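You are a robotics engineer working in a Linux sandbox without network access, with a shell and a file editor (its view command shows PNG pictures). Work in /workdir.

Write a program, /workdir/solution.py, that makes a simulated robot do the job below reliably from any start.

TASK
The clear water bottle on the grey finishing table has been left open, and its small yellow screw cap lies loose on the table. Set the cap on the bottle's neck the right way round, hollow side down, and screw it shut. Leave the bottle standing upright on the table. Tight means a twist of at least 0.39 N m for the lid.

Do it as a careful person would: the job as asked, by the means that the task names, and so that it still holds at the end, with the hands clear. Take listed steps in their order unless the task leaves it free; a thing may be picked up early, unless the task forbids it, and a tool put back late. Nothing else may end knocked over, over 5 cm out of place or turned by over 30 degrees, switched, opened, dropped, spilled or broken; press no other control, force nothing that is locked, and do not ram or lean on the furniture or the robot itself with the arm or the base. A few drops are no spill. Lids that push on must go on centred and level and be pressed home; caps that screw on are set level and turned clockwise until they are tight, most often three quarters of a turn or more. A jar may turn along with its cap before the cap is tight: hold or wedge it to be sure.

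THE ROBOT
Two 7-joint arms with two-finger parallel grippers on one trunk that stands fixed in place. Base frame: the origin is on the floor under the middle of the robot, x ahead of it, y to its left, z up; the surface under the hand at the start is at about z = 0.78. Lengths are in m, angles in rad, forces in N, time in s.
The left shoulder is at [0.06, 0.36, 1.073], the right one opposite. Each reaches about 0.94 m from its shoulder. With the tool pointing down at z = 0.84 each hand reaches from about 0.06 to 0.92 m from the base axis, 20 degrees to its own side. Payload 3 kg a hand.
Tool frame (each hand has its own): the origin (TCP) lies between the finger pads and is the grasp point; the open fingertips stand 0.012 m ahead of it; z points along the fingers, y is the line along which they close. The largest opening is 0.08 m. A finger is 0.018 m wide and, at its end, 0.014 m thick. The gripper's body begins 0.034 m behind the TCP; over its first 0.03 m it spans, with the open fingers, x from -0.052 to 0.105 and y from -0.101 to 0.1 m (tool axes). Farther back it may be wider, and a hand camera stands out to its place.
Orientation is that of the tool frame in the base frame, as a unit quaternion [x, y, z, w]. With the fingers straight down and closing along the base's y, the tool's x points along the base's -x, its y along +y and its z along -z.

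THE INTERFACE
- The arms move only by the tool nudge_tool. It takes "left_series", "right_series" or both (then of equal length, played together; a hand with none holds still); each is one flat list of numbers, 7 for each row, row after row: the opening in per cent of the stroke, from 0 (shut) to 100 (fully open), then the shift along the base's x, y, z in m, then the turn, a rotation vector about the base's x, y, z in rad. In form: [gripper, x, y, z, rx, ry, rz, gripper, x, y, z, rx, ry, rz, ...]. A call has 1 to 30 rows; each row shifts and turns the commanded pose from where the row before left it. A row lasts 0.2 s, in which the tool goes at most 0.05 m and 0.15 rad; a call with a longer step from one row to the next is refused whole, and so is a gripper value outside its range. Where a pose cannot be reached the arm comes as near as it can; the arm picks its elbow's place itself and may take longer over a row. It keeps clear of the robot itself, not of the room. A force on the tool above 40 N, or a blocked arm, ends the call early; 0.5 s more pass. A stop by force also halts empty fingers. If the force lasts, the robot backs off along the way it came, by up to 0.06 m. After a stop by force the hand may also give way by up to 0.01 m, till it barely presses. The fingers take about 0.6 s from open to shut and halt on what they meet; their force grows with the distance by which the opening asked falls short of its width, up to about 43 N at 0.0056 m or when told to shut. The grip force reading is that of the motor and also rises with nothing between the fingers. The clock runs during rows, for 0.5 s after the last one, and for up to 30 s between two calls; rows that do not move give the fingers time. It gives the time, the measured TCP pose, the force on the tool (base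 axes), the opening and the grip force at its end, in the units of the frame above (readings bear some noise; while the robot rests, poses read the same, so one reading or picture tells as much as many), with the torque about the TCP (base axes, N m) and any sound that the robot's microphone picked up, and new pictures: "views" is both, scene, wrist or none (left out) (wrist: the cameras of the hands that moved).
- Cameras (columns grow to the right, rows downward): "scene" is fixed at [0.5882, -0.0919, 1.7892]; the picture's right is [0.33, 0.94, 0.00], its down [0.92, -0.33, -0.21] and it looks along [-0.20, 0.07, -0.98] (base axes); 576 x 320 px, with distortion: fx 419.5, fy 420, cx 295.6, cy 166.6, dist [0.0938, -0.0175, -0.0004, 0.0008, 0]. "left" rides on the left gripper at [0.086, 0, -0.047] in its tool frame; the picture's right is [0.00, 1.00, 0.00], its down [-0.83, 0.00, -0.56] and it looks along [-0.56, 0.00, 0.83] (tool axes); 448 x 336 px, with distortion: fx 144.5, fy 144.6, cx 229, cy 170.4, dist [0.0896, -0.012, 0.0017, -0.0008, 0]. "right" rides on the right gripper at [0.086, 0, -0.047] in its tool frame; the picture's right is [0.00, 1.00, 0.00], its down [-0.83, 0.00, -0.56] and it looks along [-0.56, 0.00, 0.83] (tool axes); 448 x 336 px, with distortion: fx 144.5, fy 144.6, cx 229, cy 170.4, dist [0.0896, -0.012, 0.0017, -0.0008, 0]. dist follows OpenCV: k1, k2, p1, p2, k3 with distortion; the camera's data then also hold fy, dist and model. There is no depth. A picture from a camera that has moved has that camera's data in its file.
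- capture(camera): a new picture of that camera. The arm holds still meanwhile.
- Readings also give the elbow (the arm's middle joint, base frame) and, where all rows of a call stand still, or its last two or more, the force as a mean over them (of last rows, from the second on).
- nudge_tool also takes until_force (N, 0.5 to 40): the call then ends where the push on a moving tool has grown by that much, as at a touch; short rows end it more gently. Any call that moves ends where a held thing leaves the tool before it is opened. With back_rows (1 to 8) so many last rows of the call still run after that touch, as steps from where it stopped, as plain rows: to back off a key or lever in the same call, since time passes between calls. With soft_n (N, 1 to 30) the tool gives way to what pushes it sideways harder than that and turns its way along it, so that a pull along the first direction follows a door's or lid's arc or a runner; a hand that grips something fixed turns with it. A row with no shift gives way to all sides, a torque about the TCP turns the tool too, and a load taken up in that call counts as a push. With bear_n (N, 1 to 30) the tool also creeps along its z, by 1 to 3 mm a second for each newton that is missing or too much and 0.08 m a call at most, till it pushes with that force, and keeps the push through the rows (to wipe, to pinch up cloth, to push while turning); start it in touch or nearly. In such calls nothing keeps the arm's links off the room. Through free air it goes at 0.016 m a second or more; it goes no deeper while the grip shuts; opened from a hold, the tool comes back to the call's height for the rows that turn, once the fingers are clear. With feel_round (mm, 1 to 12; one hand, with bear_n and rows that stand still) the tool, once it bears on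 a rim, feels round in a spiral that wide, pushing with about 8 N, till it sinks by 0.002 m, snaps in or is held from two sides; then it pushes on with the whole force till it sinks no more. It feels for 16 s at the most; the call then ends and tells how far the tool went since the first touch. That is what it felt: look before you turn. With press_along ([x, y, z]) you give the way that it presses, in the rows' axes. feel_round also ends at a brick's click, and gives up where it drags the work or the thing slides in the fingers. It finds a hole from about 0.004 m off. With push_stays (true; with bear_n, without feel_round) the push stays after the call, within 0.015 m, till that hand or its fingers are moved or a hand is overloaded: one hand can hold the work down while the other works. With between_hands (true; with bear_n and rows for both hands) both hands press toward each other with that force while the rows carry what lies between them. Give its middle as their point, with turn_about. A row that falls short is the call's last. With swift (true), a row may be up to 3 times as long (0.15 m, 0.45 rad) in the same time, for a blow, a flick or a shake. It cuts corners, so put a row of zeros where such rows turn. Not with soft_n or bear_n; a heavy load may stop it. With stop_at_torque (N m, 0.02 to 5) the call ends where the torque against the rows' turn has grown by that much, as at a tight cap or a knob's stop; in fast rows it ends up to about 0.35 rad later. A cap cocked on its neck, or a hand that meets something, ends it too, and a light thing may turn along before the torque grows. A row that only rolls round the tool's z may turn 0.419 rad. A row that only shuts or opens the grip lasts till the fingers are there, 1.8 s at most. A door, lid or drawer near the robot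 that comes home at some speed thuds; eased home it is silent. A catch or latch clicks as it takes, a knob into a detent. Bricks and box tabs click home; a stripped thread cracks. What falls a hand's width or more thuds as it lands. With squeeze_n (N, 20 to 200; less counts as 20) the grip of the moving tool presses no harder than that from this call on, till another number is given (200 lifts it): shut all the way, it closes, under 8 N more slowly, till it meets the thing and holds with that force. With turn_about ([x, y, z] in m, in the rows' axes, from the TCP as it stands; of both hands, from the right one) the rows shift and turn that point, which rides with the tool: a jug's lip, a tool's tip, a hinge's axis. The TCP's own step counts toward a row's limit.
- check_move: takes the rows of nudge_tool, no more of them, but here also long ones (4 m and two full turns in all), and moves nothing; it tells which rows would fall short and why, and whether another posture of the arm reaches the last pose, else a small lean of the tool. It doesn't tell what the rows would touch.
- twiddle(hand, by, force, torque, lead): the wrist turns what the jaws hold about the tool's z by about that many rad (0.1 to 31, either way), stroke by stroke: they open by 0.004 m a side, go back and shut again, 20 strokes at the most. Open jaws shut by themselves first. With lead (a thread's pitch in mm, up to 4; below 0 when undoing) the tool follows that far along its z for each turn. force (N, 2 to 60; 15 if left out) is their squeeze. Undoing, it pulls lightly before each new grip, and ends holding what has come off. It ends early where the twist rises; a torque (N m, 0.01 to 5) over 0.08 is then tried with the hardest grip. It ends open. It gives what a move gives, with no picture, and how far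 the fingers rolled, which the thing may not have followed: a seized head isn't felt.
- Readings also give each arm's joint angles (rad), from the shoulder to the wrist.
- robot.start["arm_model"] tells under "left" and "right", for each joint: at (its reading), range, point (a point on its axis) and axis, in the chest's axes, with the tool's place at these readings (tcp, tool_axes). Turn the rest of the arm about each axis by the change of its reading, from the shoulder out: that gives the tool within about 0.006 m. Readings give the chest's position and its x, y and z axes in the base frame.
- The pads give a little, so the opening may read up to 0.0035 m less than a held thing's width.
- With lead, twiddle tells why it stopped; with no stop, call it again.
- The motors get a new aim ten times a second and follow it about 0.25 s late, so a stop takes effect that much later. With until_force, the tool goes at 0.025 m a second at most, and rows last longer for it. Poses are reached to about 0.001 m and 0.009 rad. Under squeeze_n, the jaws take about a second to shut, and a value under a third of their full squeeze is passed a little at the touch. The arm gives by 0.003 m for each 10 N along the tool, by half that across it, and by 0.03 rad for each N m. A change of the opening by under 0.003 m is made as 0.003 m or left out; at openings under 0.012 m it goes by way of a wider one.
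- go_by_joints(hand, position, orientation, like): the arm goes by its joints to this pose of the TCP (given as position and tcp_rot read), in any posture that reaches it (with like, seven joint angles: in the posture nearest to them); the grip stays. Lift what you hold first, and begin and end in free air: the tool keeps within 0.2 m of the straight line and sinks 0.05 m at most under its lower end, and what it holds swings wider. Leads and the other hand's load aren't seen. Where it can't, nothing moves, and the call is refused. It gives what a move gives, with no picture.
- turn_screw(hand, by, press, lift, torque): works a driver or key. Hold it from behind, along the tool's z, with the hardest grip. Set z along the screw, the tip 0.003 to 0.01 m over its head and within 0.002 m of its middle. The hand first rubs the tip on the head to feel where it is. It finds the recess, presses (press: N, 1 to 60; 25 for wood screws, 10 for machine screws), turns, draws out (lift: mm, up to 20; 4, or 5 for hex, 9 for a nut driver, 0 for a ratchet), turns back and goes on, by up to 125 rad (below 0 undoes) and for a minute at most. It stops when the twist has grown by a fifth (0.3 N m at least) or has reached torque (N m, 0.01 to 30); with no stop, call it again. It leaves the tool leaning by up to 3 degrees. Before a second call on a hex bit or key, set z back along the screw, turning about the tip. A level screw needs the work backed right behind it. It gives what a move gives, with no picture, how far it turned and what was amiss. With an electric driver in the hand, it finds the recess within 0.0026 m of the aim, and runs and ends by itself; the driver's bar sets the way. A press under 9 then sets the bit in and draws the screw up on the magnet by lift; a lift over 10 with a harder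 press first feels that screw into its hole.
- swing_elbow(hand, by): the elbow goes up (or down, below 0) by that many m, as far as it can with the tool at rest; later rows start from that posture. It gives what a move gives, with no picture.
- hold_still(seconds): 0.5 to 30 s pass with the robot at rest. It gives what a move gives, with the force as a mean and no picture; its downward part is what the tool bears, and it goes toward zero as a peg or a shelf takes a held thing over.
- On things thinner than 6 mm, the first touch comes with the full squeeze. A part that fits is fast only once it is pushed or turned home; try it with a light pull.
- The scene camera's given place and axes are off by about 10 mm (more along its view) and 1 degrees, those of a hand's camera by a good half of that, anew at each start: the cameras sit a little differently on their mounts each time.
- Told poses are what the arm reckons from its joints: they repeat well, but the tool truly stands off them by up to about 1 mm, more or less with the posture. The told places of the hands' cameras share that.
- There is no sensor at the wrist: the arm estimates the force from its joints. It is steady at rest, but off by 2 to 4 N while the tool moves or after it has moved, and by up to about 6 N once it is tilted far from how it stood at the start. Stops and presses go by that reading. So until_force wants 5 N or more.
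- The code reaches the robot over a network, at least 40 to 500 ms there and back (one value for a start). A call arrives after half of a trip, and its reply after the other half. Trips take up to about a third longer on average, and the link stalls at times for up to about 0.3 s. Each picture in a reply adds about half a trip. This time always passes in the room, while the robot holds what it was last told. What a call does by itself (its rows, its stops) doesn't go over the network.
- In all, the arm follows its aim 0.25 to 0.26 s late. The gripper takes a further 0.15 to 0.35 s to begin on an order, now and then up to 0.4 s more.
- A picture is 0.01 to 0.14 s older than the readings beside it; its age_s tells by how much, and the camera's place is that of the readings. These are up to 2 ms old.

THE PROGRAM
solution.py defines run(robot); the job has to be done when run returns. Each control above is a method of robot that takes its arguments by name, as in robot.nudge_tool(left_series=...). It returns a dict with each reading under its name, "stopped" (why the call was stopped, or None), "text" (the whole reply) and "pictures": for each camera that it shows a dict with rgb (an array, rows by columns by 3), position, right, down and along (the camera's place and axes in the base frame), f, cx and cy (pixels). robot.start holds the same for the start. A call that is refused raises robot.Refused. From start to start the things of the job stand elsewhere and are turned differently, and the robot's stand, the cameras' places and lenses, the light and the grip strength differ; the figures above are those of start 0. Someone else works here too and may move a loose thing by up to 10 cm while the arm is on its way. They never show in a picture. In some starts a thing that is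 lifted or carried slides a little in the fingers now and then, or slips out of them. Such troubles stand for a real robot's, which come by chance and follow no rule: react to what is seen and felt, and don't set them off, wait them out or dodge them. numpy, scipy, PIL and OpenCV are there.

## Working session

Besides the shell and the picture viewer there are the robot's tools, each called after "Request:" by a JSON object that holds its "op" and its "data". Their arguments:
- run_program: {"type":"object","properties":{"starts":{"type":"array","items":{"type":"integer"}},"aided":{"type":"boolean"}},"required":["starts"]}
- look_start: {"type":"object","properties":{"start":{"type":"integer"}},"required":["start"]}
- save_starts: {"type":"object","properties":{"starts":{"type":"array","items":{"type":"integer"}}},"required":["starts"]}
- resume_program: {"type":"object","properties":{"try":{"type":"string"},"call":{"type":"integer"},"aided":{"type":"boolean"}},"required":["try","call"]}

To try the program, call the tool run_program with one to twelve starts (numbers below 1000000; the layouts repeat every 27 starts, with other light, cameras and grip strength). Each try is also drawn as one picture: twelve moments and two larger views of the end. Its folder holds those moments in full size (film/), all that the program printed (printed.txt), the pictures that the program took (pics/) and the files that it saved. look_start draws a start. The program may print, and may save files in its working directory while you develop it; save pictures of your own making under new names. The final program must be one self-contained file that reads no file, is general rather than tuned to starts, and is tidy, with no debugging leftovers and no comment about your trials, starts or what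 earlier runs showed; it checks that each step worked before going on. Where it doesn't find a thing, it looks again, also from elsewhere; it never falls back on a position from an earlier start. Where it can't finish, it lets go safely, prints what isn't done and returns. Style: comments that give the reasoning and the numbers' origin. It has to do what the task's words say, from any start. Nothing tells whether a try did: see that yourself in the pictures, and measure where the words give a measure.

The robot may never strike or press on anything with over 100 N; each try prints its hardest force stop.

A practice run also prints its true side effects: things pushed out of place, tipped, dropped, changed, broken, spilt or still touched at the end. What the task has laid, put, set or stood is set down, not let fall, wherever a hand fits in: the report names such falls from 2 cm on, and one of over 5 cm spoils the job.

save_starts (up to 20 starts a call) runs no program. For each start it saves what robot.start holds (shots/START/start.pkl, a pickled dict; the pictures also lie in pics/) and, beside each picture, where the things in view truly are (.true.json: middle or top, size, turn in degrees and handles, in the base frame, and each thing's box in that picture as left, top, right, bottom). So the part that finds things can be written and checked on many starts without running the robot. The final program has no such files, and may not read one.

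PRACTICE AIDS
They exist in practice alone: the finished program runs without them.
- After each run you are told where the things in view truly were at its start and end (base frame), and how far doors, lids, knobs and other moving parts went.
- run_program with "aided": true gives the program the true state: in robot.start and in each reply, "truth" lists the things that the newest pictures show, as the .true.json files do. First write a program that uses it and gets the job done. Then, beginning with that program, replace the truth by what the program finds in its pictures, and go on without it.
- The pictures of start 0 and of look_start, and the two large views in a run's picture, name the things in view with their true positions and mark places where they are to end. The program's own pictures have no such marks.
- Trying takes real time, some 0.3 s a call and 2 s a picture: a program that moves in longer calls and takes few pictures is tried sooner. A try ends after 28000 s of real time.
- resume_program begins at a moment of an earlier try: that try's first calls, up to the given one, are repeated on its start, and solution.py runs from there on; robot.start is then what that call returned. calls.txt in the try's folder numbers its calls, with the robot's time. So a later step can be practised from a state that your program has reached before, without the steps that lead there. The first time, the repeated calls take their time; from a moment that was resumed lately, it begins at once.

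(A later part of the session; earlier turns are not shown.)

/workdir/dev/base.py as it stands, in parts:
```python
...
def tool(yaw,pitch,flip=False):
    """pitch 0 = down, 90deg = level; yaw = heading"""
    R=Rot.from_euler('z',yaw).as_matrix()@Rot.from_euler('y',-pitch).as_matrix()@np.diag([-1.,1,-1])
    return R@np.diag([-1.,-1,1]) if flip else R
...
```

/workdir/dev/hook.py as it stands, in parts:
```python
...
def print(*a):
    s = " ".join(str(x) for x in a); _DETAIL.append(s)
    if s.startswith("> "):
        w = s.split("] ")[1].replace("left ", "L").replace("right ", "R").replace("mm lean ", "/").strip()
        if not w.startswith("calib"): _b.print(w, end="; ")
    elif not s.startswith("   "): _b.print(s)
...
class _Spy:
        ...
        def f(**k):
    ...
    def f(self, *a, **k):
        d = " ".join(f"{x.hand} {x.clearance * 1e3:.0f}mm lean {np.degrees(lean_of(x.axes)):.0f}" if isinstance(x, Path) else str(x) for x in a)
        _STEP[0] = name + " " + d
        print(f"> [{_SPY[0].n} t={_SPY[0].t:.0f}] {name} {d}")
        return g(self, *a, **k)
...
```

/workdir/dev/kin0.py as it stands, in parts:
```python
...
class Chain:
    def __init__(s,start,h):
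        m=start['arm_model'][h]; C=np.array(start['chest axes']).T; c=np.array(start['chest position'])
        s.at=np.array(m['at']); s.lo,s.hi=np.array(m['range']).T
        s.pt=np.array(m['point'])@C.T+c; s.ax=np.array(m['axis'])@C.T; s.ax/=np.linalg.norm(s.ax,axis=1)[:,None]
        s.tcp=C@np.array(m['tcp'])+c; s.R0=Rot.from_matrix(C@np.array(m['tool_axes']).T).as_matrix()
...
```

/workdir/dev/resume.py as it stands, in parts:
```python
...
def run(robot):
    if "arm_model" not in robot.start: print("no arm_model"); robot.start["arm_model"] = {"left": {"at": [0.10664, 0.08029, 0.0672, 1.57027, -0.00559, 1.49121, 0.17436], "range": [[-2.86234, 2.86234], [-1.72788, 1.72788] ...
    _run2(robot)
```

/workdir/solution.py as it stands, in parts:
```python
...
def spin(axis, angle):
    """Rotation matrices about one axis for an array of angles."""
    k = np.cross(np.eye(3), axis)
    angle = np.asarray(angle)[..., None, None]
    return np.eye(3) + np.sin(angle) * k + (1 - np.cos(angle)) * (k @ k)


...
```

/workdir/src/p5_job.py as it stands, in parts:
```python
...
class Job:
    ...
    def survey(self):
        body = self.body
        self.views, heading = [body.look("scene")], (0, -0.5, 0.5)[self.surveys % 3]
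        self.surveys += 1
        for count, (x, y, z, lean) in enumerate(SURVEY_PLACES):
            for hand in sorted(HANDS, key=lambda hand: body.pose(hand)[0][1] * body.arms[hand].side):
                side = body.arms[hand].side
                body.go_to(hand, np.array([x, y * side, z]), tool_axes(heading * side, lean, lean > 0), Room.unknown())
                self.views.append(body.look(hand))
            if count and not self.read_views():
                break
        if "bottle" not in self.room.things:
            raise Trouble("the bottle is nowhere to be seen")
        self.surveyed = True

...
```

```bash
cd /workdir; rm -rf src_old; cp -r src src_old
cat > src/p0_head.py <<'E'
"""Screw the loose yellow cap onto the clear water bottle.

1. Both hand cameras survey the table for the bottle, the cap, the purple flask and low clutter.
2. Each hand camera's true seat on its mount is fitted from views of the yellow ring on the bottle's neck.
3. One hand picks the cap up, hooks it over the neck at a tilt, levels it and feels that it has sunk on.
4. One hand holds the bottle from the side while the other turns the cap until the measured twist is enough.

The next step is always chosen from the present state, so the program looks and plans again when a thing has slipped or
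been moved. A cap that lies hollow side up is turned over from hand to hand; one on its side is pushed over. If reach
demands it, the bottle or the flask is lifted aside and later put back.

The file runs from the bottom layer up: sizes, seeing, measuring, arm geometry, planning, moving, the job.
Units are m, rad, N and s, in the base frame unless said otherwise.
"""
import collections
import contextlib
import copy
import itertools

import cv2
import numpy as np
from scipy import ndimage
from scipy.optimize import least_squares
from scipy.spatial.transform import Rotation

HANDS = ("left", "right")
OTHER = {"left": "right", "right": "left"}
UP = np.array([0.0, 0.0, 1.0])

# From the task and the robot's description.
TIGHT = 0.39  # N m
TABLE = 0.78
OPEN = 0.08
CAMERA = np.array([0.086, 0, -0.047])  # in the tool frame

# Measured sizes of the things. There is no depth, so known heights are what turns pixels into places.
CAP_R, CAP_H = 0.0148, 0.0125
BOTTLE_R, BOTTLE_H = 0.0375, 0.258
RING_R, RING_Z = 0.015, TABLE + 0.2445  # the seal ring on the neck, the only coloured part of the bottle
SEATED_Z = TABLE + BOTTLE_H  # the cap's middle when it rests on the thread: it sinks on by half its height
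LEAD = 0.0035 / (2 * np.pi)  # the thread's 3.5 mm pitch, per rad
FLASK_R, FLASK_H = 0.038, 0.252
# The flask as (height, radius): rings that lie safely inside it, and its true outline.
FLASK_PROFILE = ((0.01, 0.030), (0.05, 0.031), (0.10, 0.028), (0.16, 0.034), (0.21, 0.020), (0.245, 0.019))
FLASK_OUTLINE = ((0.003, 0.031), (0.02, 0.035), (0.05, 0.0345), (0.135, 0.036), (0.152, 0.037), (0.17, 0.036),
                 (0.225, 0.022), (0.245, 0.0215), (0.252, 0.019))
SHEET = np.array([0.21, 0.297])  # A4
CLUTTER_H = 0.06  # the paper stack's height; whatever else covers the table is taken to be as high
# For keeping clear of them, the things are nested upright cylinders: (radius, z of the top).
SHAPES = {"bottle": ((BOTTLE_R, TABLE + 0.195), (0.028, TABLE + 0.222), (0.018, TABLE + 0.265)),
          "flask": ((FLASK_R + 0.002, TABLE + 0.19), (0.033, TABLE + 0.212), (0.025, TABLE + FLASK_H)),
          "cap": ((CAP_R, TABLE + CAP_H),)}
# Bottle and flask are carried by their tops, so that they hang upright: the grip's height and the width there.
CARRY_Z = {"bottle": TABLE + 0.25, "flask": TABLE + 0.24}
CARRY_WIDTH = {"bottle": 0.028, "flask": 0.0455}

# Handling.
TOUCH = 6  # N; just over the 5 N that the force estimate needs
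CAP_SQUEEZE = 25  # N; near the least that can be asked, so that the thin cap stays round
CAP_OPEN = 0.056  # 13 mm of air on either side of the cap
HOVER = 0.022  # the cap's start above its seat; tilted, it then clears the neck by 12 mm
LIFT = 0.03  # more than the fingers overlap a carried top: what slides out drops the last few mm and is not dragged
LEEWAY = 0.04  # how far a moved thing may stay from its place: the task's 5 cm, less 1 cm for errors
TRAVEL_Z = TABLE + 0.33  # the fingertips pass 6 cm above the bottle
# Least and comfortable gap between the arm and the room; the least covers the arm model's 6 mm and the survey's 1 cm.
CLEAR, ROOMY = 0.02, 0.05
SLACK = 0.15  # rad kept from the joints' limits, where the arm stops following its rows

# Where the hands look from, as (x, y towards their own side, z, lean). The first two cover the middle of the table;
# the others, used while something is missing, see the far side, the flanks and behind tall things.
SURVEY_PLACES = ((0.42, 0.21, 1.22, 0), (0.66, 0.21, 1.2, 0), (0.76, 0.17, 1.2, 0.6), (0.6, 0.45, 1.22, 0.6),
                 (0.5, 0.16, 1.28, 0.6))
# Views of the ring for fitting a camera's mount, as (back, aside, roll) of the tool. Rolling tells the mount's errors
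# from the ring's place; distance and side tell the camera's shift from its turn.
SIGHTINGS = ((0.1, 0, 0), (0.1, 0, 1), (0.01, -0.04, 1), (0.01, 0.07, 0.4), (0, 0, 0), (0.01, -0.04, -0.4),
             (0.01, 0.06, -1), (0.1, 0, -1))

# A ground plan that covers the arms' reach; a cell is about one pixel of a survey picture.
CELL = 0.002
GRID_X, GRID_Y = np.arange(0.15, 1.10, CELL), np.arange(-0.65, 0.80, CELL)


def unit(v):
    return v / np.linalg.norm(v, axis=-1, keepdims=True)


def at(xy, z):
    return np.array([xy[0], xy[1], z], float)


def turn(rotvec):
    return Rotation.from_rotvec(rotvec).as_matrix()


def turn_between(a, b):
    """The rotation vector that takes the axes a to the axes b."""
    return Rotation.from_matrix(b @ np.swapaxes(a, -1, -2)).as_rotvec()
E
cat > src/p1a_eyes.py <<'E'


# ---------------------------------------------------------------------------------------------------------------------
# Seeing: where things are, to about a centimetre

Found = collections.namedtuple("Found", "xy score")


class View:
    """A picture with its camera's geometry and the colour measures that pick the things out."""

    def __init__(self, camera, picture):
        self.camera = camera
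        self.told_place = np.array(picture["position"], float)
        self.told_axes = Rotation.from_matrix(np.array([picture[k] for k in ("right", "down", "along")]).T).as_matrix()
        self.focal = np.array([picture["f"], picture.get("fy", picture["f"])], float)
        self.middle = np.array([picture["cx"], picture["cy"]], float)
        self.dist = np.array(picture.get("dist", np.zeros(5)), float)
        self.finger_row = int(self.middle[1] + 0.33 * self.focal[1])  # below it, a hand camera sees its own fingers
        self.correct(np.zeros(6))
        rgb = np.asarray(picture["rgb"], np.float32)[..., :3]
        self.size = np.array(rgb.shape[1::-1])
        self.glare = rgb.min(2) > 249
        # The bright, nearly grey pixels are mostly table: they give the camera's colour cast.
        top = rgb.max(2)
        grey = (top - rgb.min(2) < 0.25 * top) & (top >= np.percentile(top, 60)) & (top < 250)
        cast = np.median(rgb[grey], axis=0) if grey.any() else np.ones(3, np.float32)
        self.rgb = rgb * (cast.mean() / cast)
        r, g, b = np.moveaxis(self.rgb, 2, 0)
        self.yellow = np.minimum(r, g) - b
        # Colours are judged as shares of the brightness; the 15 keeps the grain in dark parts from counting.
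        self.level = self.rgb.max(2) + 15
        self.purple = (np.minimum(r, b) - g > 0.08 * self.level) & (b - g > 0.2 * self.level)
        self.violet = 100 * (b - g) / self.level

    def correct(self, mount):
        """Apply the camera's offset on its mount: a shift and a rotation vector in its own axes."""
        self.place = self.told_place + self.told_axes @ mount[:3]
        self.axes = self.told_axes @ turn(mount[3:])

    def project(self, points):
        """The pixels of points, by OpenCV's lens model; points behind the camera land far outside the picture."""
        c = (points - self.place) @ self.axes
        depth = np.maximum(c[..., 2], 1e-3)
        x, y = c[..., 0] / depth, c[..., 1] / depth
        r2 = np.minimum(x * x + y * y, 5.0)  # beyond the picture's corners the polynomial would fold back
        k1, k2, p1, p2, k3 = self.dist
        radial = 1 + r2 * (k1 + r2 * (k2 + r2 * k3))
        u = x * radial + 2 * p1 * x * y + p2 * (r2 + 2 * x * x)
        v = y * radial + 2 * p2 * x * y + p1 * (r2 + 2 * y * y)
        uv = np.stack([u, v], -1) * self.focal + self.middle
        return np.where(c[..., 2:] > 1e-3, uv, -1e4)

    def on_plane(self, uv, z):
        """Where a pixel's ray comes down to the height z."""
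        matrix = np.array([[self.focal[0], 0, self.middle[0]], [0, self.focal[1], self.middle[1]], [0, 0, 1]])
        x, y = cv2.undistortPoints(np.array(uv, float).reshape(1, 1, 2), matrix, self.dist).ravel()
        ray = self.axes @ [x, y, 1]
        return self.place + ray * (z - self.place[2]) / min(ray[2], -1e-6)

    def shows(self, uv, border=0):
        return np.all((uv >= border) & (uv <= self.size - 1 - border), axis=-1)

    @staticmethod
    def sample(image, uv):
        """The image's values at fractional pixels, 0 outside it."""
        uv = np.clip(uv, -1e4, 1e4).astype(np.float32)
        flat = uv if uv.ndim == 3 else uv.reshape(1, -1, 2)
        return cv2.remap(image.astype(np.float32), flat, None, cv2.INTER_LINEAR).reshape(uv.shape[:-1])

    def grid_pixels(self, z, step=1):
        """The pixels of the ground plan's cells, lifted to the height z."""
        x, y = np.meshgrid(GRID_X[::step], GRID_Y[::step], indexing="ij")
        return self.project(np.stack([x, y, np.full_like(x, z)], -1))


def circle(centre, radius, count=48, axis=UP):
    a = unit(np.cross(axis, [1.0, 0, 0] if abs(axis[0]) < 0.9 else [0, 1.0, 0]))
    angle = np.arange(count)[:, None] * 2 * np.pi / count
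    return centre + radius * (np.cos(angle) * a + np.sin(angle) * np.cross(axis, a))


def rims(middle, axis=UP, grown=0):
    """Points on both rims of a cap; their hull in a picture is its outline."""
    return np.vstack([circle(middle + s * (CAP_H / 2 + grown) * axis, CAP_R + grown, 120, axis) for s in (-1, 1)])


def band(inner, outer, cell=CELL):
    """A filter kernel that averages between two radii."""
    n = int(np.ceil(outer / cell))
    r = cell * np.hypot(*np.mgrid[-n:n + 1, -n:n + 1])
    kernel = ((r >= inner) & (r <= outer)).astype(np.float32)
    return kernel / kernel.sum()


def peaks(score, least, count=4, step=1):
    """The highest places of a score on the ground plan, at least 4 cm apart, as (xy, score)."""
    score, found = score.copy(), []
    while len(found) < count and score.max() > least:
        i, j = np.unravel_index(score.argmax(), score.shape)
        found.append((np.array([GRID_X[i * step], GRID_Y[j * step]]), float(score[i, j])))
        n = int(0.04 / (CELL * step))
        score[max(i - n, 0):i + n + 1, max(j - n, 0):j + n + 1] = -np.inf
    return found


def pooled(views, spot):
    """The place on which the findings of spot(view) agree best.

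    A look-alike at another height lands somewhere else in each view and gathers little. Cameras that are not yet
    calibrated agree to about 15 mm. The scene camera counts less: it is far away and is never calibrated.
    """
    findings = [(xy, score * (0.3 if view.camera == "scene" else 1)) for view in views for xy, score in spot(view)]
    best = Found(None, 0)
    for here, _ in findings:
        places, scores = (np.array(a) for a in zip(*(f for f in findings if np.linalg.norm(f[0] - here) < 0.03)))
        middle = np.average(places, axis=0, weights=scores ** 2)
        score = np.sum(scores / (1 + np.sum((places - middle) ** 2, 1) / 0.015 ** 2))
        best = max(best, Found(middle, score), key=lambda found: found.score)
    return best


def spot_caps(view, z=TABLE + CAP_H / 2):
    """Solid yellow patches of the size that a cap with its middle at z would have, scored by their contrast."""
    tint, found = view.yellow / view.level, []
    for least in (0.3, 0.19, 0.11):  # from full yellow down to yellow that strong light has washed out
        _, labels, stats, middles = cv2.connectedComponentsWithStats((tint > least).astype(np.uint8))
        areas = stats[:, cv2.CC_STAT_AREA]
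        for k in 1 + np.flatnonzero(areas[1:] >= 6):
            place = view.on_plane(middles[k], z)
            if not (GRID_X[0] < place[0] < GRID_X[-1] and GRID_Y[0] < place[1] < GRID_Y[-1]) \
                    or any(np.linalg.norm(place[:2] - xy) < 0.02 for xy, _ in found):
                continue
            outline = view.project(rims(place))
            expected = cv2.contourArea(cv2.convexHull(outline.astype(np.float32)))
            hull = cv2.convexHull(np.argwhere(labels == k).astype(np.float32))
            # Blur swells small patches. Filling its hull is what tells a cap from the bottle's ring.
            if 0.6 < areas[k] / max(expected, 1) < 1.8 and areas[k] > 0.85 * cv2.contourArea(hull) \
                    and view.shows(outline).all():
                around = view.sample(tint, view.project(circle(place, 2.2 * CAP_R)))
                contrast = np.percentile(tint[labels == k], 75) - 2 * np.median(np.abs(around))
                if contrast > 0.1:
                    found.append((place[:2], float(contrast)))
    return found


def spot_rings(view):
    """Places at the ring's height that are yellow at its radius, but neither inside nor outside it."""
    uv = view.grid_pixels(RING_Z)
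    tint = view.sample(np.clip(view.yellow / view.level, 0, 0.4), uv)
    on = cv2.filter2D(tint, -1, band(RING_R - 0.003, RING_R + 0.002))
    inside = cv2.filter2D(tint, -1, band(0, RING_R - 0.008))
    outside = cv2.filter2D(tint, -1, band(RING_R + 0.007, RING_R + 0.014))
    return peaks(np.where(view.shows(uv, 4), on - 0.7 * inside - 1.5 * outside, 0), 0.025)


def spot_flask(views):
    """Where an upright flask would be purple at all its heights in the most views, or None."""
    step, votes = 2, 0
    for view in views:
        hits = [cv2.filter2D(view.sample(view.purple, view.grid_pixels(TABLE + h, step)), -1,
                             band(0.6 * r, r, CELL * step)) for h, r in FLASK_PROFILE]
        votes = votes + np.mean(hits, axis=0) ** 2 * (0.3 if view.camera == "scene" else 1)
    found = peaks(cv2.GaussianBlur(votes, (0, 0), 1), 0.25, 1, step)  # 0.25 is half a flask in one view
    return found[0][0] if found else None


def outside_sheet(offsets, yaw):
    """How far points lie outside an A4 sheet that is turned by yaw, given their offsets from its middle."""
    return np.max(np.abs(offsets @ turn(yaw * UP)[:2, :2]) - SHEET / 2, axis=-1)


def spot_stack(views):
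    """The paper stack's top as (xy, yaw), or None: an A4 outline across which the views grow brighter inwards."""
    slopes = seen = 0
    for view in views:
        uv = view.grid_pixels(TABLE + CLUTTER_H)
        inside = view.shows(uv, 6) & (uv[..., 1] < view.finger_row)
        slope = np.array(np.gradient(cv2.GaussianBlur(view.sample(np.log(view.rgb.mean(2) + 10), uv), (0, 0), 1.5)))
        # White on grey is a faint edge, so every slope above the grain (0.6 % a cell) counts alike.
        slopes, seen = slopes + inside * slope / (np.hypot(*slope) + 0.006), seen + inside
    # By Gauss's theorem, the inflow summed over a sheet is the inward slope summed round its edge.
    inflow = -sum(np.gradient(slopes[k] / np.maximum(seen, 2), axis=k) for k in (0, 1))
    offsets = CELL * np.moveaxis(np.mgrid[-95:96, -95:96], 0, -1)  # covers a sheet's diagonal
    stack, least = None, 0.33  # a third of a perfect outline
    for yaw in np.radians(range(0, 180, 2)):
        sheet = (outside_sheet(offsets, yaw) < 0) * CELL / (2 * SHEET.sum())
        for xy, score in peaks(cv2.filter2D(inflow, -1, sheet, borderType=cv2.BORDER_CONSTANT), least, 1):
            stack, least = (xy, yaw), score
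    return stack


def plain_patches(view, things):
    """Split a view into smooth grey patches.

    Returns their labels, the cells of the table that the view shows unhidden, and those cells' pixels.
    """
    smooth = cv2.GaussianBlur(view.rgb, (0, 0), 1.2)
    light = np.log(smooth.mean(2) + 10)
    slope = np.hypot(cv2.Sobel(light, -1, 1, 0), cv2.Sobel(light, -1, 0, 1)) / 8
    # Soft shadows change by less than 1.4 % a pixel; the edges of things are steeper.
    calm = (slope < 0.014) & (np.ptp(smooth, axis=2) < 0.13 * smooth.max(2)) & ~view.glare
    hidden = (view.purple | view.glare).astype(np.uint8)
    for radius, top in SHAPES["bottle"] if "bottle" in things else ():
        ends = np.vstack([circle(at(things["bottle"], z), radius + 0.004) for z in (TABLE, top)])
        cv2.fillConvexPoly(hidden, cv2.convexHull(view.project(ends).astype(np.int32)), 1)
    hidden[view.finger_row:] = 1
    labels = cv2.connectedComponents(ndimage.binary_opening(calm).astype(np.uint8), connectivity=4)[1]
    uv = view.grid_pixels(TABLE)
    inside = view.shows(uv, 2) & (view.sample(ndimage.maximum_filter(hidden, 9), uv) == 0)
    return labels, inside, tuple(np.round(uv[inside]).astype(int).T[::-1])


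def map_table(views, things):
    """Ground plans of the clutter and of the table top. Bare table is the plain grey that the things stand on."""
    x, y = np.meshgrid(GRID_X, GRID_Y, indexing="ij")
    seeds = np.zeros(x.shape, bool)
    for xy in things.values():
        seeds |= np.abs(np.hypot(x - xy[0], y - xy[1]) - 0.055) < 0.01
    patches = [plain_patches(view, things) for view in views]
    seen = sum(inside.astype(int) for _, inside, _ in patches)
    # Each view votes for its patches that lie on known table; what wins seeds the next round.
    for _ in range(3):
        yes = np.zeros(x.shape, int)
        for labels, inside, pixels in patches:
            hits = np.bincount(labels[pixels][seeds[inside]], minlength=labels.max() + 1)
            hits[0] = 0
            cells = np.bincount(labels[pixels], minlength=labels.max() + 1)
            table = ((hits >= 100) & ((hits == hits.max()) | (hits > 0.5 * cells)))[labels]
            yes[inside] += ndimage.minimum_filter(ndimage.maximum_filter(table, 7), 5)[pixels]
        seeds = (yes >= 2) | (yes > 0.4 * seen)
    # The top is convex, so it is the hull of the large bare parts.
    parts, _ = ndimage.label(ndimage.minimum_filter((yes >= 2) & (yes > 0.4 * seen), 5))
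    outline = np.zeros(x.shape, np.uint8)
    main = np.bincount(parts.ravel())[parts] * (parts > 0) > 0.15 ** 2 / CELL ** 2
    if main.any():
        cv2.fillConvexPoly(outline, cv2.convexHull(np.argwhere(main)[:, ::-1].astype(np.int32)), 1)
    outline = ndimage.maximum_filter(outline, 5) > 0
    # Hidden cells, and those under the known things, are taken to be like the nearest cell that was seen.
    unseen = (yes == 0) & (seen < 2)
    for name, xy in things.items():
        unseen |= np.hypot(x - xy[0], y - xy[1]) < SHAPES[name][0][0] + 0.02
    bare = (seeds | ~outline)[tuple(ndimage.distance_transform_edt(unseen, return_indices=True)[1])]
    # Gaps in the bare top that are smaller than the bottle's foot are put down to shadows and glare.
    lumps, _ = ndimage.label(ndimage.binary_opening(outline & ~bare, iterations=2))
    clutter = (lumps > 0) & (np.bincount(lumps.ravel())[lumps] >= 0.075 ** 2 / CELL ** 2)
    # The stack hides and shades the table around it, so its own outline replaces the lump there.
    stack = spot_stack(views)
    if stack:
        outside = outside_sheet(np.stack([x, y], -1) - stack[0], stack[1])
        clutter = (clutter & (outside > 0.08)) | (outside < 0.008)
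    return clutter, outline | clutter
E
cat > src/p1b_fits.py <<'E'


# ---------------------------------------------------------------------------------------------------------------------
# Measuring: outlines fitted in a close view, to about a millimetre

Fit = collections.namedtuple("Fit", "values support")


def fit_outline(view, image, shape, guess, doubt, towards=None, ridge=False, reach=6):
    """Fit the outline of the convex set of points shape(values) to the edge of a bright patch in the image.

    guess and doubt are the values' prior and its spread. With towards, only the half of the outline that faces that
    way is used; with ridge, the outline is a thin bright line. The search begins reach pixels to either side.
    The fit's support is the share of the outline that ends within a pixel of a clear edge.
    """
    angles = np.linspace(-np.pi, np.pi, 48, endpoint=False)
    if towards is not None:
        ends = view.project(shape(guess).mean(0) + np.array([0 * towards, 0.002 * towards]))
        angles = np.arctan2(*(ends[1] - ends[0])[::-1]) + np.linspace(-1.8, 1.8, 36)
    normals = np.stack([np.cos(angles), np.sin(angles)], -1)

    def outline(values):
        uv = view.project(shape(values))
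        return uv[(uv @ normals.T).argmax(0)]

    values, doubt = np.array(guess, float), np.array(doubt, float)
    for span in (reach, reach, max(reach / 2, 4), 4, 3, 3, 3):
        points, across = outline(values), np.arange(-span, span + 0.1, 0.5)
        profiles = view.sample(image, points[:, None] + normals[:, None] * across[:, None])
        if ridge:
            signal = profiles - np.maximum(profiles[:, :1], profiles[:, -1:])
            strength = signal.max(1)
        else:
            signal = -np.gradient(profiles, axis=1)
            strength = profiles[:, :3].mean(1) - profiles[:, -3:].mean(1)
        signal = np.clip(signal, 0, None) ** 2 + 1e-9
        offsets = signal @ across / signal.sum(1)
        slopes = np.stack([np.sum((outline(values + 0.05 * step) - points) * normals, 1) / 0.05
                           for step in np.diag(doubt)], 1)
        # Least squares in units of doubt, with edges good to half a pixel; weak and stray edges count less.
        trust = np.clip(strength / max(np.median(strength), 5), 0, 1) * view.shows(points, span)
        change = np.zeros(len(values))
        for scale in span, span / 3, span / 6:
            weights = (trust / (1 + ((offsets - slopes @ change) / scale) ** 2) / 0.5) ** 2
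            change = np.linalg.solve(slopes.T * weights @ slopes + np.eye(len(values)),
                                     slopes.T * weights @ offsets - (values - guess) / doubt)
        values = values + change * doubt
    return Fit(values, np.mean((strength > 8) & (np.abs(offsets) < 0.9) & view.shows(points, 2)))


def best_near(findings, xy, reach):
    close = [(score, place) for place, score in findings if np.linalg.norm(place - xy) < reach]
    return max(close, key=lambda f: f[0])[1] if close else None


def measure_ring(view, near, reach=0.03, size_error=0.002):
    """The open bottle's axis from the near half of its ring (the far half is seen through the neck), or None."""
    rough = best_near(spot_rings(view), near, reach)
    if rough is None:
        return None
    for pixels in 4, 8:
        fit = fit_outline(view, view.yellow, lambda v: circle(at(v, RING_Z), v[2], 120), [*rough, RING_R],
                          [0.01, 0.01, 0.001], unit(at(view.place[:2] - rough, 0)), ridge=True, reach=pixels)
        if fit.support > 0.6 and abs(fit.values[2] - RING_R) < size_error:
            return fit.values[:2]
    return None


def measure_cap(view, near, z=TABLE + CAP_H / 2, reach=0.03):
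    """The place of a level cap with its middle at z, or None. On the neck, its lower outline merges with the ring."""
    sideways = view.place[2] < z + 0.04  # rays that graze the cap's height give no first guess
    rough = near if sideways else best_near(spot_caps(view, z), near, reach)
    if rough is None:
        return None
    fit = fit_outline(view, view.yellow, lambda v: rims(at(v, z), grown=v[2]), [*rough, 0], [0.01, 0.01, 0.0005],
                      towards=UP if z > RING_Z else None, reach=10 if sideways else 6)
    return fit.values[:2] if fit.support > 0.6 and abs(fit.values[2]) < 0.0015 else None


def measure_standing_cap(view, near, z):
    """(x, y, heading of its axis) of a cap that stands or leans on its side on the height z, or None."""
    def shape(v):
        height = CAP_R * np.cos(v[3]) + CAP_H / 2 * abs(np.sin(v[3]))
        return rims(at(v, z + height), turn(v[2] * UP) @ [np.cos(v[3]), 0, np.sin(v[3])], v[4])

    fit = max((fit_outline(view, 100 * view.yellow / view.level, shape, [*near, yaw, 0, 0],
                           [0.01, 0.01, 0.3, 0.1, 0.0005], reach=16)
               for yaw in np.radians(range(0, 180, 30))), key=lambda fit: fit.support)
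    return fit.values[:3] if fit.support > 0.75 and abs(fit.values[3]) < 0.8 and abs(fit.values[4]) < 0.0015 else None


def measure_flask(view, near, reach=0.03):
    """The flask's axis, or None. Little support is asked, since the fingers and the picture's edge cut into it."""
    def shape(v):
        return np.vstack([circle(at(v, TABLE + height), radius + v[2], 72) for height, radius in FLASK_OUTLINE])

    rough = near if reach < 0.05 else spot_flask([view])
    if rough is None:
        return None
    fit = fit_outline(view, view.violet, shape, [*rough, 0], [0.02, 0.02, 0.001], reach=16)
    return fit.values[:2] if fit.support > 0.3 and np.linalg.norm(fit.values[:2] - near) < reach else None


def measure_held_cap(view, tcp, axes, middle, lean):
    """How the cap is off its expected seat in the fingers, as (aside, along its axis, tilt), or None.

    These are the three ways in which it can move between two flat pads.
    """
    frame = turn([0, -lean, 0])

    def shape(v):
        return rims(tcp + axes @ (middle + frame @ v[:3]), axes @ turn([0, v[3], 0]) @ frame[:, 2], v[4])

    fit = fit_outline(view, view.yellow, shape, np.zeros(5), [0.003, 0.001, 0.006, 0.1, 0.0005], reach=14)
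    return fit.values[[0, 2, 3]] if fit.support > 0.5 else None


def hollow_side_up(view, middle):
    """Whether a lying cap shows its inside: the closed top is evenly lit, while the inner wall shades the hollow."""
    face = np.vstack([circle(middle + CAP_H / 2 * UP, k * 0.16 * CAP_R, 6 * k) for k in range(1, 6)])
    yellow = view.sample(np.clip(view.yellow, 0, None), view.project(face))
    face = face[yellow >= 0.5 * np.percentile(yellow, 75)]  # leave out what something else covers
    shade = view.sample(view.rgb[..., :2].mean(2), view.project(face))
    # A soft shadow across the top is a plain slope and is divided out; grain leaves a few per cent.
    dark, light = np.percentile(shade / (face @ np.linalg.lstsq(face, shade, rcond=None)[0]), [15, 80])
    return dark < 0.91 * light


def fit_mount(sightings):
    """Find the camera's offset on its mount that makes all (view, xy) sightings of the ring agree.

    Returns the offset, the ring's place and the worst miss in pixels. A sighting is good to 0.2 pixels; mounts are
    said to be off by some 8 mm and 8 mrad.
    """
    for view, _ in sightings:
        view.correct(np.zeros(6))
    pixels = [view.project(at(xy, RING_Z)) for view, xy in sightings]

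    def misses(values):
        for view, _ in sightings:
            view.correct(values[:6])
        seen = [view.project(at(values[6:], RING_Z)) - uv for (view, _), uv in zip(sightings, pixels)]
        return np.r_[np.ravel(seen) / 0.2, values[:6] / 0.008]

    fit = least_squares(misses, np.r_[np.zeros(6), np.mean([xy for _, xy in sightings], 0)], x_scale=0.01)
    return fit.x[:6], fit.x[6:], 0.2 * np.abs(misses(fit.x)[:-6]).max()
E
cat > src/p2_arms.py <<'E'


# ---------------------------------------------------------------------------------------------------------------------
# Arm geometry. The robot keeps its arms clear of itself but not of the room, so the program chooses their postures.
# A posture q is seven joint angles; the methods take whole arrays of them.

def spin(axis, angle):
    """Rotation matrices about one axis for an array of angles."""
    k = np.cross(np.eye(3), axis)
    angle = np.asarray(angle)[..., None, None]
    return np.eye(3) + np.sin(angle) * k + (1 - np.cos(angle)) * (k @ k)


def apply(matrix, v):
    return (matrix @ v[..., None])[..., 0]


def angle_about(axis, u, v):
    """The turn about the axis that takes u to v."""
    return np.arctan2(np.cross(u, v) @ axis, np.sum(u * v, -1) - (u @ axis) * (v @ axis))


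def two_angles(first, second, u, v, sign):
    """The turns about two axes at right angles that take u to v; sign picks one of two answers, NaN means none."""
    a, b = v @ first, u @ second
    rest = np.sum(u * u, -1) - a * a - b * b
    via = a[..., None] * first + b[..., None] * second \
        + (sign * np.sqrt(np.where(rest > 0, rest, np.nan)))[..., None] * np.cross(first, second)
    return angle_about(first, via, v), angle_about(second, u, via)


def tool_axes(heading, lean, flipped=False):
    """A tool that leans from straight down towards the heading; its camera is below it, or above it if flipped."""
    axes = turn(UP * heading) @ turn([0, -lean, 0]) @ np.diag([-1.0, 1, -1])
    return axes @ np.diag([-1.0, -1, 1]) if flipped else axes


def lean_of(axes):
    """The tool's angle from straight down: positive with the camera above it, negative with the camera below."""
    return np.arccos(np.clip(-axes[2, 2], -1, 1)) * np.sign(axes[2, 0])


class Arm:
    """An arm's kinematics from the robot's arm_model, and its bulk as a chain of balls."""

    def __init__(self, hand, start):
        model = start["arm_model"][hand]
        chest, origin = np.array(start["chest axes"]).T, np.array(start["chest position"])
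        self.hand, self.side = hand, 1 if hand == "left" else -1
        self.rest = np.array(model["at"])
        self.low, self.high = np.array(model["range"]).T
        self.points = np.array(model["point"]) @ chest.T + origin
        self.axes = unit(np.array(model["axis"]) @ chest.T)
        self.tcp = chest @ model["tcp"] + origin
        self.tool = Rotation.from_matrix(chest @ np.array(model["tool_axes"]).T).as_matrix()
        self.shoulder = self.points[0]
        self.parked = None  # the posture in which it waits
        self.partner = None  # the other arm, parked, as an obstacle
        self.reserve = 0.0  # more slack at the joints' limits, added whenever the arm falls short
        self.failures = []  # paths that did not work; the planner then prefers others

        # The balls are (link, middle, radius), sized to the housings of the upper arm, elbow, forearm and wrist.
        shoulder, upper, elbow, wrist = self.points[[0, 2, 3, 4]]
        back = self.axes[4] * np.sign(self.axes[4] @ (elbow - wrist))
        inner = -self.side * self.axes[5]
        balls = [(2, shoulder + f * (upper - shoulder), 0.07) for f in (0.4, 0.7, 1)]
        balls += [(3, elbow + s * self.axes[3], 0.062) for s in (-0.05, 0.05)]
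        balls += [(4, wrist + a * back + b * inner, r) for a, b, r in (
            (0.384, 0, 0.062), (0.32, 0, 0.06), (0.26, 0, 0.058), (0.21, 0.02, 0.052), (0.16, 0.06, 0.042),
            (0.11, 0.075, 0.04), (0.06, 0.078, 0.044), (0, 0.078, 0.05), (0.14, 0.02, 0.035))]
        balls += [(5, wrist + b * inner, 0.052) for b in (0.03, -0.015)]
        motor = self.tcp - 0.207 * self.tool[:, 2]
        balls += [(5, (wrist + motor) / 2, 0.052), (5, motor - 0.005 * self.tool[:, 2], 0.05),
                  (5, motor + 0.04 * self.tool[:, 2], 0.048)]
        # The hand's balls, in the tool frame: flange, camera and bracket, then the gripper's body.
        self.hand_from = len(balls)
        hand_balls = [(0, 0, -0.125, 0.047), (0, 0.06, -0.125, 0.028), (0, -0.06, -0.125, 0.028),
                      (-0.033, 0, -0.066, 0.02), (0.088, 0, -0.056, 0.023), (0.062, 0, -0.085, 0.016)]
        hand_balls += [(0, y, -0.069, 0.035) for y in (-0.07, -0.035, 0, 0.035, 0.07)]
        hand_balls += [(0, y, -0.051, 0.019) for y in (-0.087, 0.087)]
        balls += [(6, self.tcp + self.tool @ b[:3], b[3]) for b in hand_balls]
        self.ball_links = np.array([b[0] for b in balls])
        self.ball_middles = np.array([b[1] for b in balls])
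        self.radii = np.array([b[2] for b in balls] + [0.016, 0.016, 0.011, 0.011])  # the last four are the fingers

    def links(self, q):
        """Each link's rotation and shift away from the posture in which the model is given."""
        rotation, shift, rotations, shifts = np.eye(3), np.zeros(3), [], []
        for i in range(7):
            joint = spin(self.axes[i], q[..., i] - self.rest[i])
            shift = shift + apply(rotation, self.points[i] - joint @ self.points[i])
            rotation = rotation @ joint
            rotations.append(rotation)
            shifts.append(shift)
        return np.stack(rotations, -3), np.stack(shifts, -2)

    def pose(self, q):
        rotations, shifts = self.links(q)
        return rotations[..., 6, :, :] @ self.tcp + shifts[..., 6, :], rotations[..., 6, :, :] @ self.tool

    def balls(self, q, opening):
        """The middles of the balls, with the fingers at this opening."""
        rotations, shifts = self.links(q)
        fingers = [(0, s * (opening / 2 + out), z) for out, z in ((0.012, -0.019), (0.007, 0.002)) for s in (-1, 1)]
        middles = np.vstack([self.ball_middles, self.tcp + np.array(fingers) @ self.tool.T])
        links = np.r_[self.ball_links, [6] * 4]
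        return apply(rotations[..., links, :, :], middles) + shifts[..., links, :]

    def obstacle(self, q, opening):
        """(middles, radii) of all that the arm fills in these postures."""
        middles = self.balls(q, opening).reshape(-1, 3)
        return middles, np.resize(self.radii, len(middles))

    def apart(self, a, b):
        """The farthest that any part of the arm moves between two postures."""
        return np.linalg.norm(self.balls(a, OPEN) - self.balls(b, OPEN), axis=-1).max()

    def slack(self, q):
        """The angle left to the nearest limit. The elbow is straight at 0.47, so its limit is put at 0.55."""
        return np.minimum(np.minimum(q - self.low, self.high - q).min(-1), q[..., 3] - 0.55) - self.reserve

    def postures(self, positions, orientations, roll=0):
        """The postures that reach these poses and can still roll that far, each with the number of its pose.

        The last joint is stepped through its range. The rest then follows in closed form: the elbow from the distance
        between shoulder and wrist, the wrist from where it sees the shoulder, the shoulder from the turn that is left.
        """
        rolls = np.arange(self.low[6] + SLACK + roll, self.high[6] - SLACK - roll, 0.12)
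        index = np.repeat(np.arange(len(positions)), len(rolls))
        q7 = np.tile(rolls, len(positions))
        shoulder, elbow, wrist = self.points[[0, 3, 4]]
        link6 = orientations[index] @ self.tool.T @ spin(self.axes[6], self.rest[6] - q7)
        span = positions[index] + link6 @ (wrist - self.tcp) - shoulder
        upper, fore = np.linalg.norm(shoulder - elbow), np.linalg.norm(wrist - elbow)
        cosine = (upper ** 2 + fore ** 2 - np.sum(span ** 2, -1)) / (2 * upper * fore)
        index, q7, link6, span, cosine = (a[np.abs(cosine) < 1] for a in (index, q7, link6, span, cosine))
        t4 = angle_about(self.axes[3], wrist - elbow, shoulder - elbow) % (2 * np.pi) - np.arccos(cosine)
        joint4 = spin(self.axes[3], t4)
        seen_from_6 = apply(np.swapaxes(link6, 1, 2), -span)
        seen_from_4 = np.swapaxes(joint4, 1, 2) @ (shoulder - elbow) + elbow - wrist
        found = []
        for wrist_sign in (1, -1):
            t5, t6 = two_angles(self.axes[4], self.axes[5], seen_from_6, seen_from_4, wrist_sign)
            link3 = link6 @ np.swapaxes(joint4 @ spin(self.axes[4], t5) @ spin(self.axes[5], t6), 1, 2)
            for shoulder_sign in (1, -1):
                t1, t2 = two_angles(self.axes[0], self.axes[1], np.tile(self.axes[2], (len(t4), 1)),
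                                    link3 @ self.axes[2], shoulder_sign)
                joint3 = np.swapaxes(spin(self.axes[0], t1) @ spin(self.axes[1], t2), 1, 2) @ link3
                t3 = angle_about(self.axes[2], self.axes[3], joint3 @ self.axes[3])
                found.append(np.stack([t1, t2, t3, t4, t5, t6, q7 - self.rest[6]], -1) + self.rest)
        q = self.low + (np.vstack(found) - self.low) % (2 * np.pi)
        good = self.slack(q) > SLACK
        return q[good], np.tile(index, 4)[good]

    def follow(self, q, position, orientation, steps):
        """Foresee straight moves of the tool, with the least joint motion as nudge_tool makes them.

        Returns the postures at each step, and for each q whether the tool stayed on its line.
        """
        start, axes = self.pose(q)
        rotvec = turn_between(axes, orientation)
        path, missed = [], np.zeros(len(q))
        for k in np.arange(1, steps + 1) / steps:
            aim, aim_axes = start + k * (position - start), turn(k * rotvec) @ axes
            for _ in range(3):
                rotations, shifts = self.links(q)
                tcp = rotations[:, 6] @ self.tcp + shifts[:, 6]
                error = np.hstack([aim - tcp, turn_between(rotations[:, 6] @ self.tool, aim_axes)])
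                joint_axes = apply(rotations, self.axes)
                lever = tcp[:, None] - apply(rotations, self.points) - shifts
                jacobian = np.concatenate([np.cross(joint_axes, lever), joint_axes], -1)
                weights = np.linalg.solve(np.swapaxes(jacobian, 1, 2) @ jacobian + 1e-5 * np.eye(6), error[..., None])
                q = q + np.clip((jacobian @ weights)[..., 0], -0.4, 0.4)
            missed = np.maximum(missed, np.linalg.norm(error, axis=1))
            path.append(q)
        return np.array(path), missed < 0.003
E
cat > dev/cmp.py <<'E'
import ast,glob,difflib,sys
def code(d):
    t=ast.parse(''.join(open(f).read() for f in sorted(glob.glob(f'/workdir/{d}/p*.py'))))
    for n in ast.walk(t):
        if isinstance(n,(ast.Module,ast.FunctionDef,ast.ClassDef)) and ast.get_docstring(n): n.body=n.body[1:] or [ast.Pass()]
    return ast.unparse(t).split('\n')
print('\n'.join(l[:170] for l in difflib.unified_diff(code('src_old'),code('src'),n=0,lineterm='') if not l.startswith('@@')))
E
python dev/cmp.py
```

```text
--- 
+++ 
-from scipy import ndimage, sparse
+from scipy import ndimage
+TIGHT = 0.39
+OPEN = 0.08
+CAMERA = np.array([0.086, 0, -0.047])
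+SEATED_Z = TABLE + BOTTLE_H
+LEAD = 0.0035 / (2 * np.pi)
+SHEET = np.array([0.21, 0.297])
-SHEET = np.array([0.21, 0.297])
-SEATED_Z = TABLE + BOTTLE_H
-SURVEY_PLACES = ((0.42, 0.21, 1.22, 0), (0.66, 0.21, 1.2, 0), (0.76, 0.17, 1.2, 0.6), (0.6, 0.45, 1.22, 0.6), (0.5, 0.16, 1.28, 0.6))
-LEAD = 0.0035 / (2 * np.pi)
+CAP_SQUEEZE = 25
+CAP_OPEN = 0.056
+HOVER = 0.022
-HOVER = 0.022
-CAP_SQUEEZE = 25
-TIGHT = 0.39
-SIGHTINGS = ((0.1, 0, 0), (0.1, 0, 1), (0.01, -0.04, 1), (0.01, 0.07, 0.4), (0, 0, 0), (0.01, -0.04, -0.4), (0.01, 0.06, -1), (0.1, 0, -1))
-PICK_LEANS = np.radians([0, 15, 25, -15, 35, 42, 50])
-OPEN, CAP_OPEN = (0.08, 0.056)
-CAMERA = np.array([0.086, 0, -0.047])
+LEEWAY = 0.04
+TRAVEL_Z = TABLE + 0.33
-LEEWAY = 0.04
-TRAVEL_Z = TABLE + 0.33
+SURVEY_PLACES = ((0.42, 0.21, 1.22, 0), (0.66, 0.21, 1.2, 0), (0.76, 0.17, 1.2, 0.6), (0.6, 0.45, 1.22, 0.6), (0.5, 0.16, 1.28, 0.6))
+SIGHTINGS = ((0.1, 0, 0), (0.1, 0, 1), (0.01, -0.04, 1), (0.01, 0.07, 0.4), (0, 0, 0), (0.01, -0.04, -0.4), (0.01, 0.06, -1), (0.1, 0, -1))
-    def sample(self, image, uv):
+    @staticmethod
+    def sample(image, uv):
-        count, labels, stats, middles = cv2.connectedComponentsWithStats((tint > least).astype(np.uint8))
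-        for k in 1 + np.flatnonzero(stats[1:, 4] >= 6):
+        _, labels, stats, middles = cv2.connectedComponentsWithStats((tint > least).astype(np.uint8))
+        areas = stats[:, cv2.CC_STAT_AREA]
+        for k in 1 + np.flatnonzero(areas[1:] >= 6):
-            if 0.6 < stats[k, 4] / max(expected, 1) < 1.8 and stats[k, 4] > 0.85 * cv2.contourArea(hull) and view.shows(outline).all():
+            if 0.6 < areas[k] / max(expected, 1) < 1.8 and areas[k] > 0.85 * cv2.contourArea(hull) and view.shows(outline).all():
-    offsets, stack, least = (CELL * np.moveaxis(np.mgrid[-95:96, -95:96], 0, -1), None, 0.33)
+    offsets = CELL * np.moveaxis(np.mgrid[-95:96, -95:96], 0, -1)
+    stack, least = (None, 0.33)
+def plain_patches(view, things):
+    smooth = cv2.GaussianBlur(view.rgb, (0, 0), 1.2)
+    light = np.log(smooth.mean(2) + 10)
+    slope = np.hypot(cv2.Sobel(light, -1, 1, 0), cv2.Sobel(light, -1, 0, 1)) / 8
+    calm = (slope < 0.014) & (np.ptp(smooth, axis=2) < 0.13 * smooth.max(2)) & ~view.glare
+    hidden = (view.purple | view.glare).astype(np.uint8)
+    for radius, top in SHAPES['bottle'] if 'bottle' in things else ():
+        ends = np.vstack([circle(at(things['bottle'], z), radius + 0.004) for z in (TABLE, top)])
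+        cv2.fillConvexPoly(hidden, cv2.convexHull(view.project(ends).astype(np.int32)), 1)
+    hidden[view.finger_row:] = 1
+    labels = cv2.connectedComponents(ndimage.binary_opening(calm).astype(np.uint8), connectivity=4)[1]
+    uv = view.grid_pixels(TABLE)
+    inside = view.shows(uv, 2) & (view.sample(ndimage.maximum_filter(hidden, 9), uv) == 0)
+    return (labels, inside, tuple(np.round(uv[inside]).astype(int).T[::-1]))
+
-    patches = []
-    for view in views:
-        smooth = cv2.GaussianBlur(view.rgb, (0, 0), 1.2)
-        light = np.log(smooth.mean(2) + 10)
-        slope = np.hypot(cv2.Sobel(light, -1, 1, 0), cv2.Sobel(light, -1, 0, 1)) / 8
-        calm = (slope < 0.014) & (np.ptp(smooth, axis=2) < 0.13 * smooth.max(2)) & ~view.glare
-        hidden = (view.purple | view.glare).astype(np.uint8)
-        for radius, top in SHAPES['bottle'] if 'bottle' in things else ():
-            ends = np.vstack([circle(at(things['bottle'], z), radius + 0.004) for z in (TABLE, top)])
-            cv2.fillConvexPoly(hidden, cv2.convexHull(view.project(ends).astype(np.int32)), 1)
-        hidden[view.finger_row:] = 1
-        labels = cv2.connectedComponents(ndimage.binary_opening(calm).astype(np.uint8), connectivity=4)[1]
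-        uv = view.grid_pixels(TABLE)
-        inside = view.shows(uv, 2) & (view.sample(ndimage.maximum_filter(hidden, 9), uv) == 0)
-        patches.append((labels, inside, tuple(np.round(uv[inside]).astype(int).T[::-1])))
+    patches = [plain_patches(view, things) for view in views]
-def nearest(findings, xy, reach):
+def best_near(findings, xy, reach):
-    rough = nearest(spot_rings(view), near, reach)
+    rough = best_near(spot_rings(view), near, reach)
-        view.fit = fit
-    rough = near if sideways else nearest(spot_caps(view, z), near, reach)
+    rough = near if sideways else best_near(spot_caps(view, z), near, reach)
-    view.fit = fit
-    view.fit = fit
-    view.fit = fit
-    view.fit = fit
+    for view, _ in sightings:
+        view.correct(np.zeros(6))
-        return np.r_[np.ravel(seen) / 0.2, values[:3] / 0.008, values[3:6] / 0.008]
+        return np.r_[np.ravel(seen) / 0.2, values[:6] / 0.008]
+def lean_of(axes):
+    return np.arccos(np.clip(-axes[2, 2], -1, 1)) * np.sign(axes[2, 0])
+
+        self.hand, self.side = (hand, 1 if hand == 'left' else -1)
-        self.hand, self.home = (hand, self.rest)
-        self.parked = self.partner = None
-        self.reserve, self.failures = (0.0, [])
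-        self.side = 1 if hand == 'left' else -1
+        self.parked = None
+        self.partner = None
+        self.reserve = 0.0
+        self.failures = []
-        self.hand_from = len(balls) + 3
+        self.hand_from = len(balls)
```

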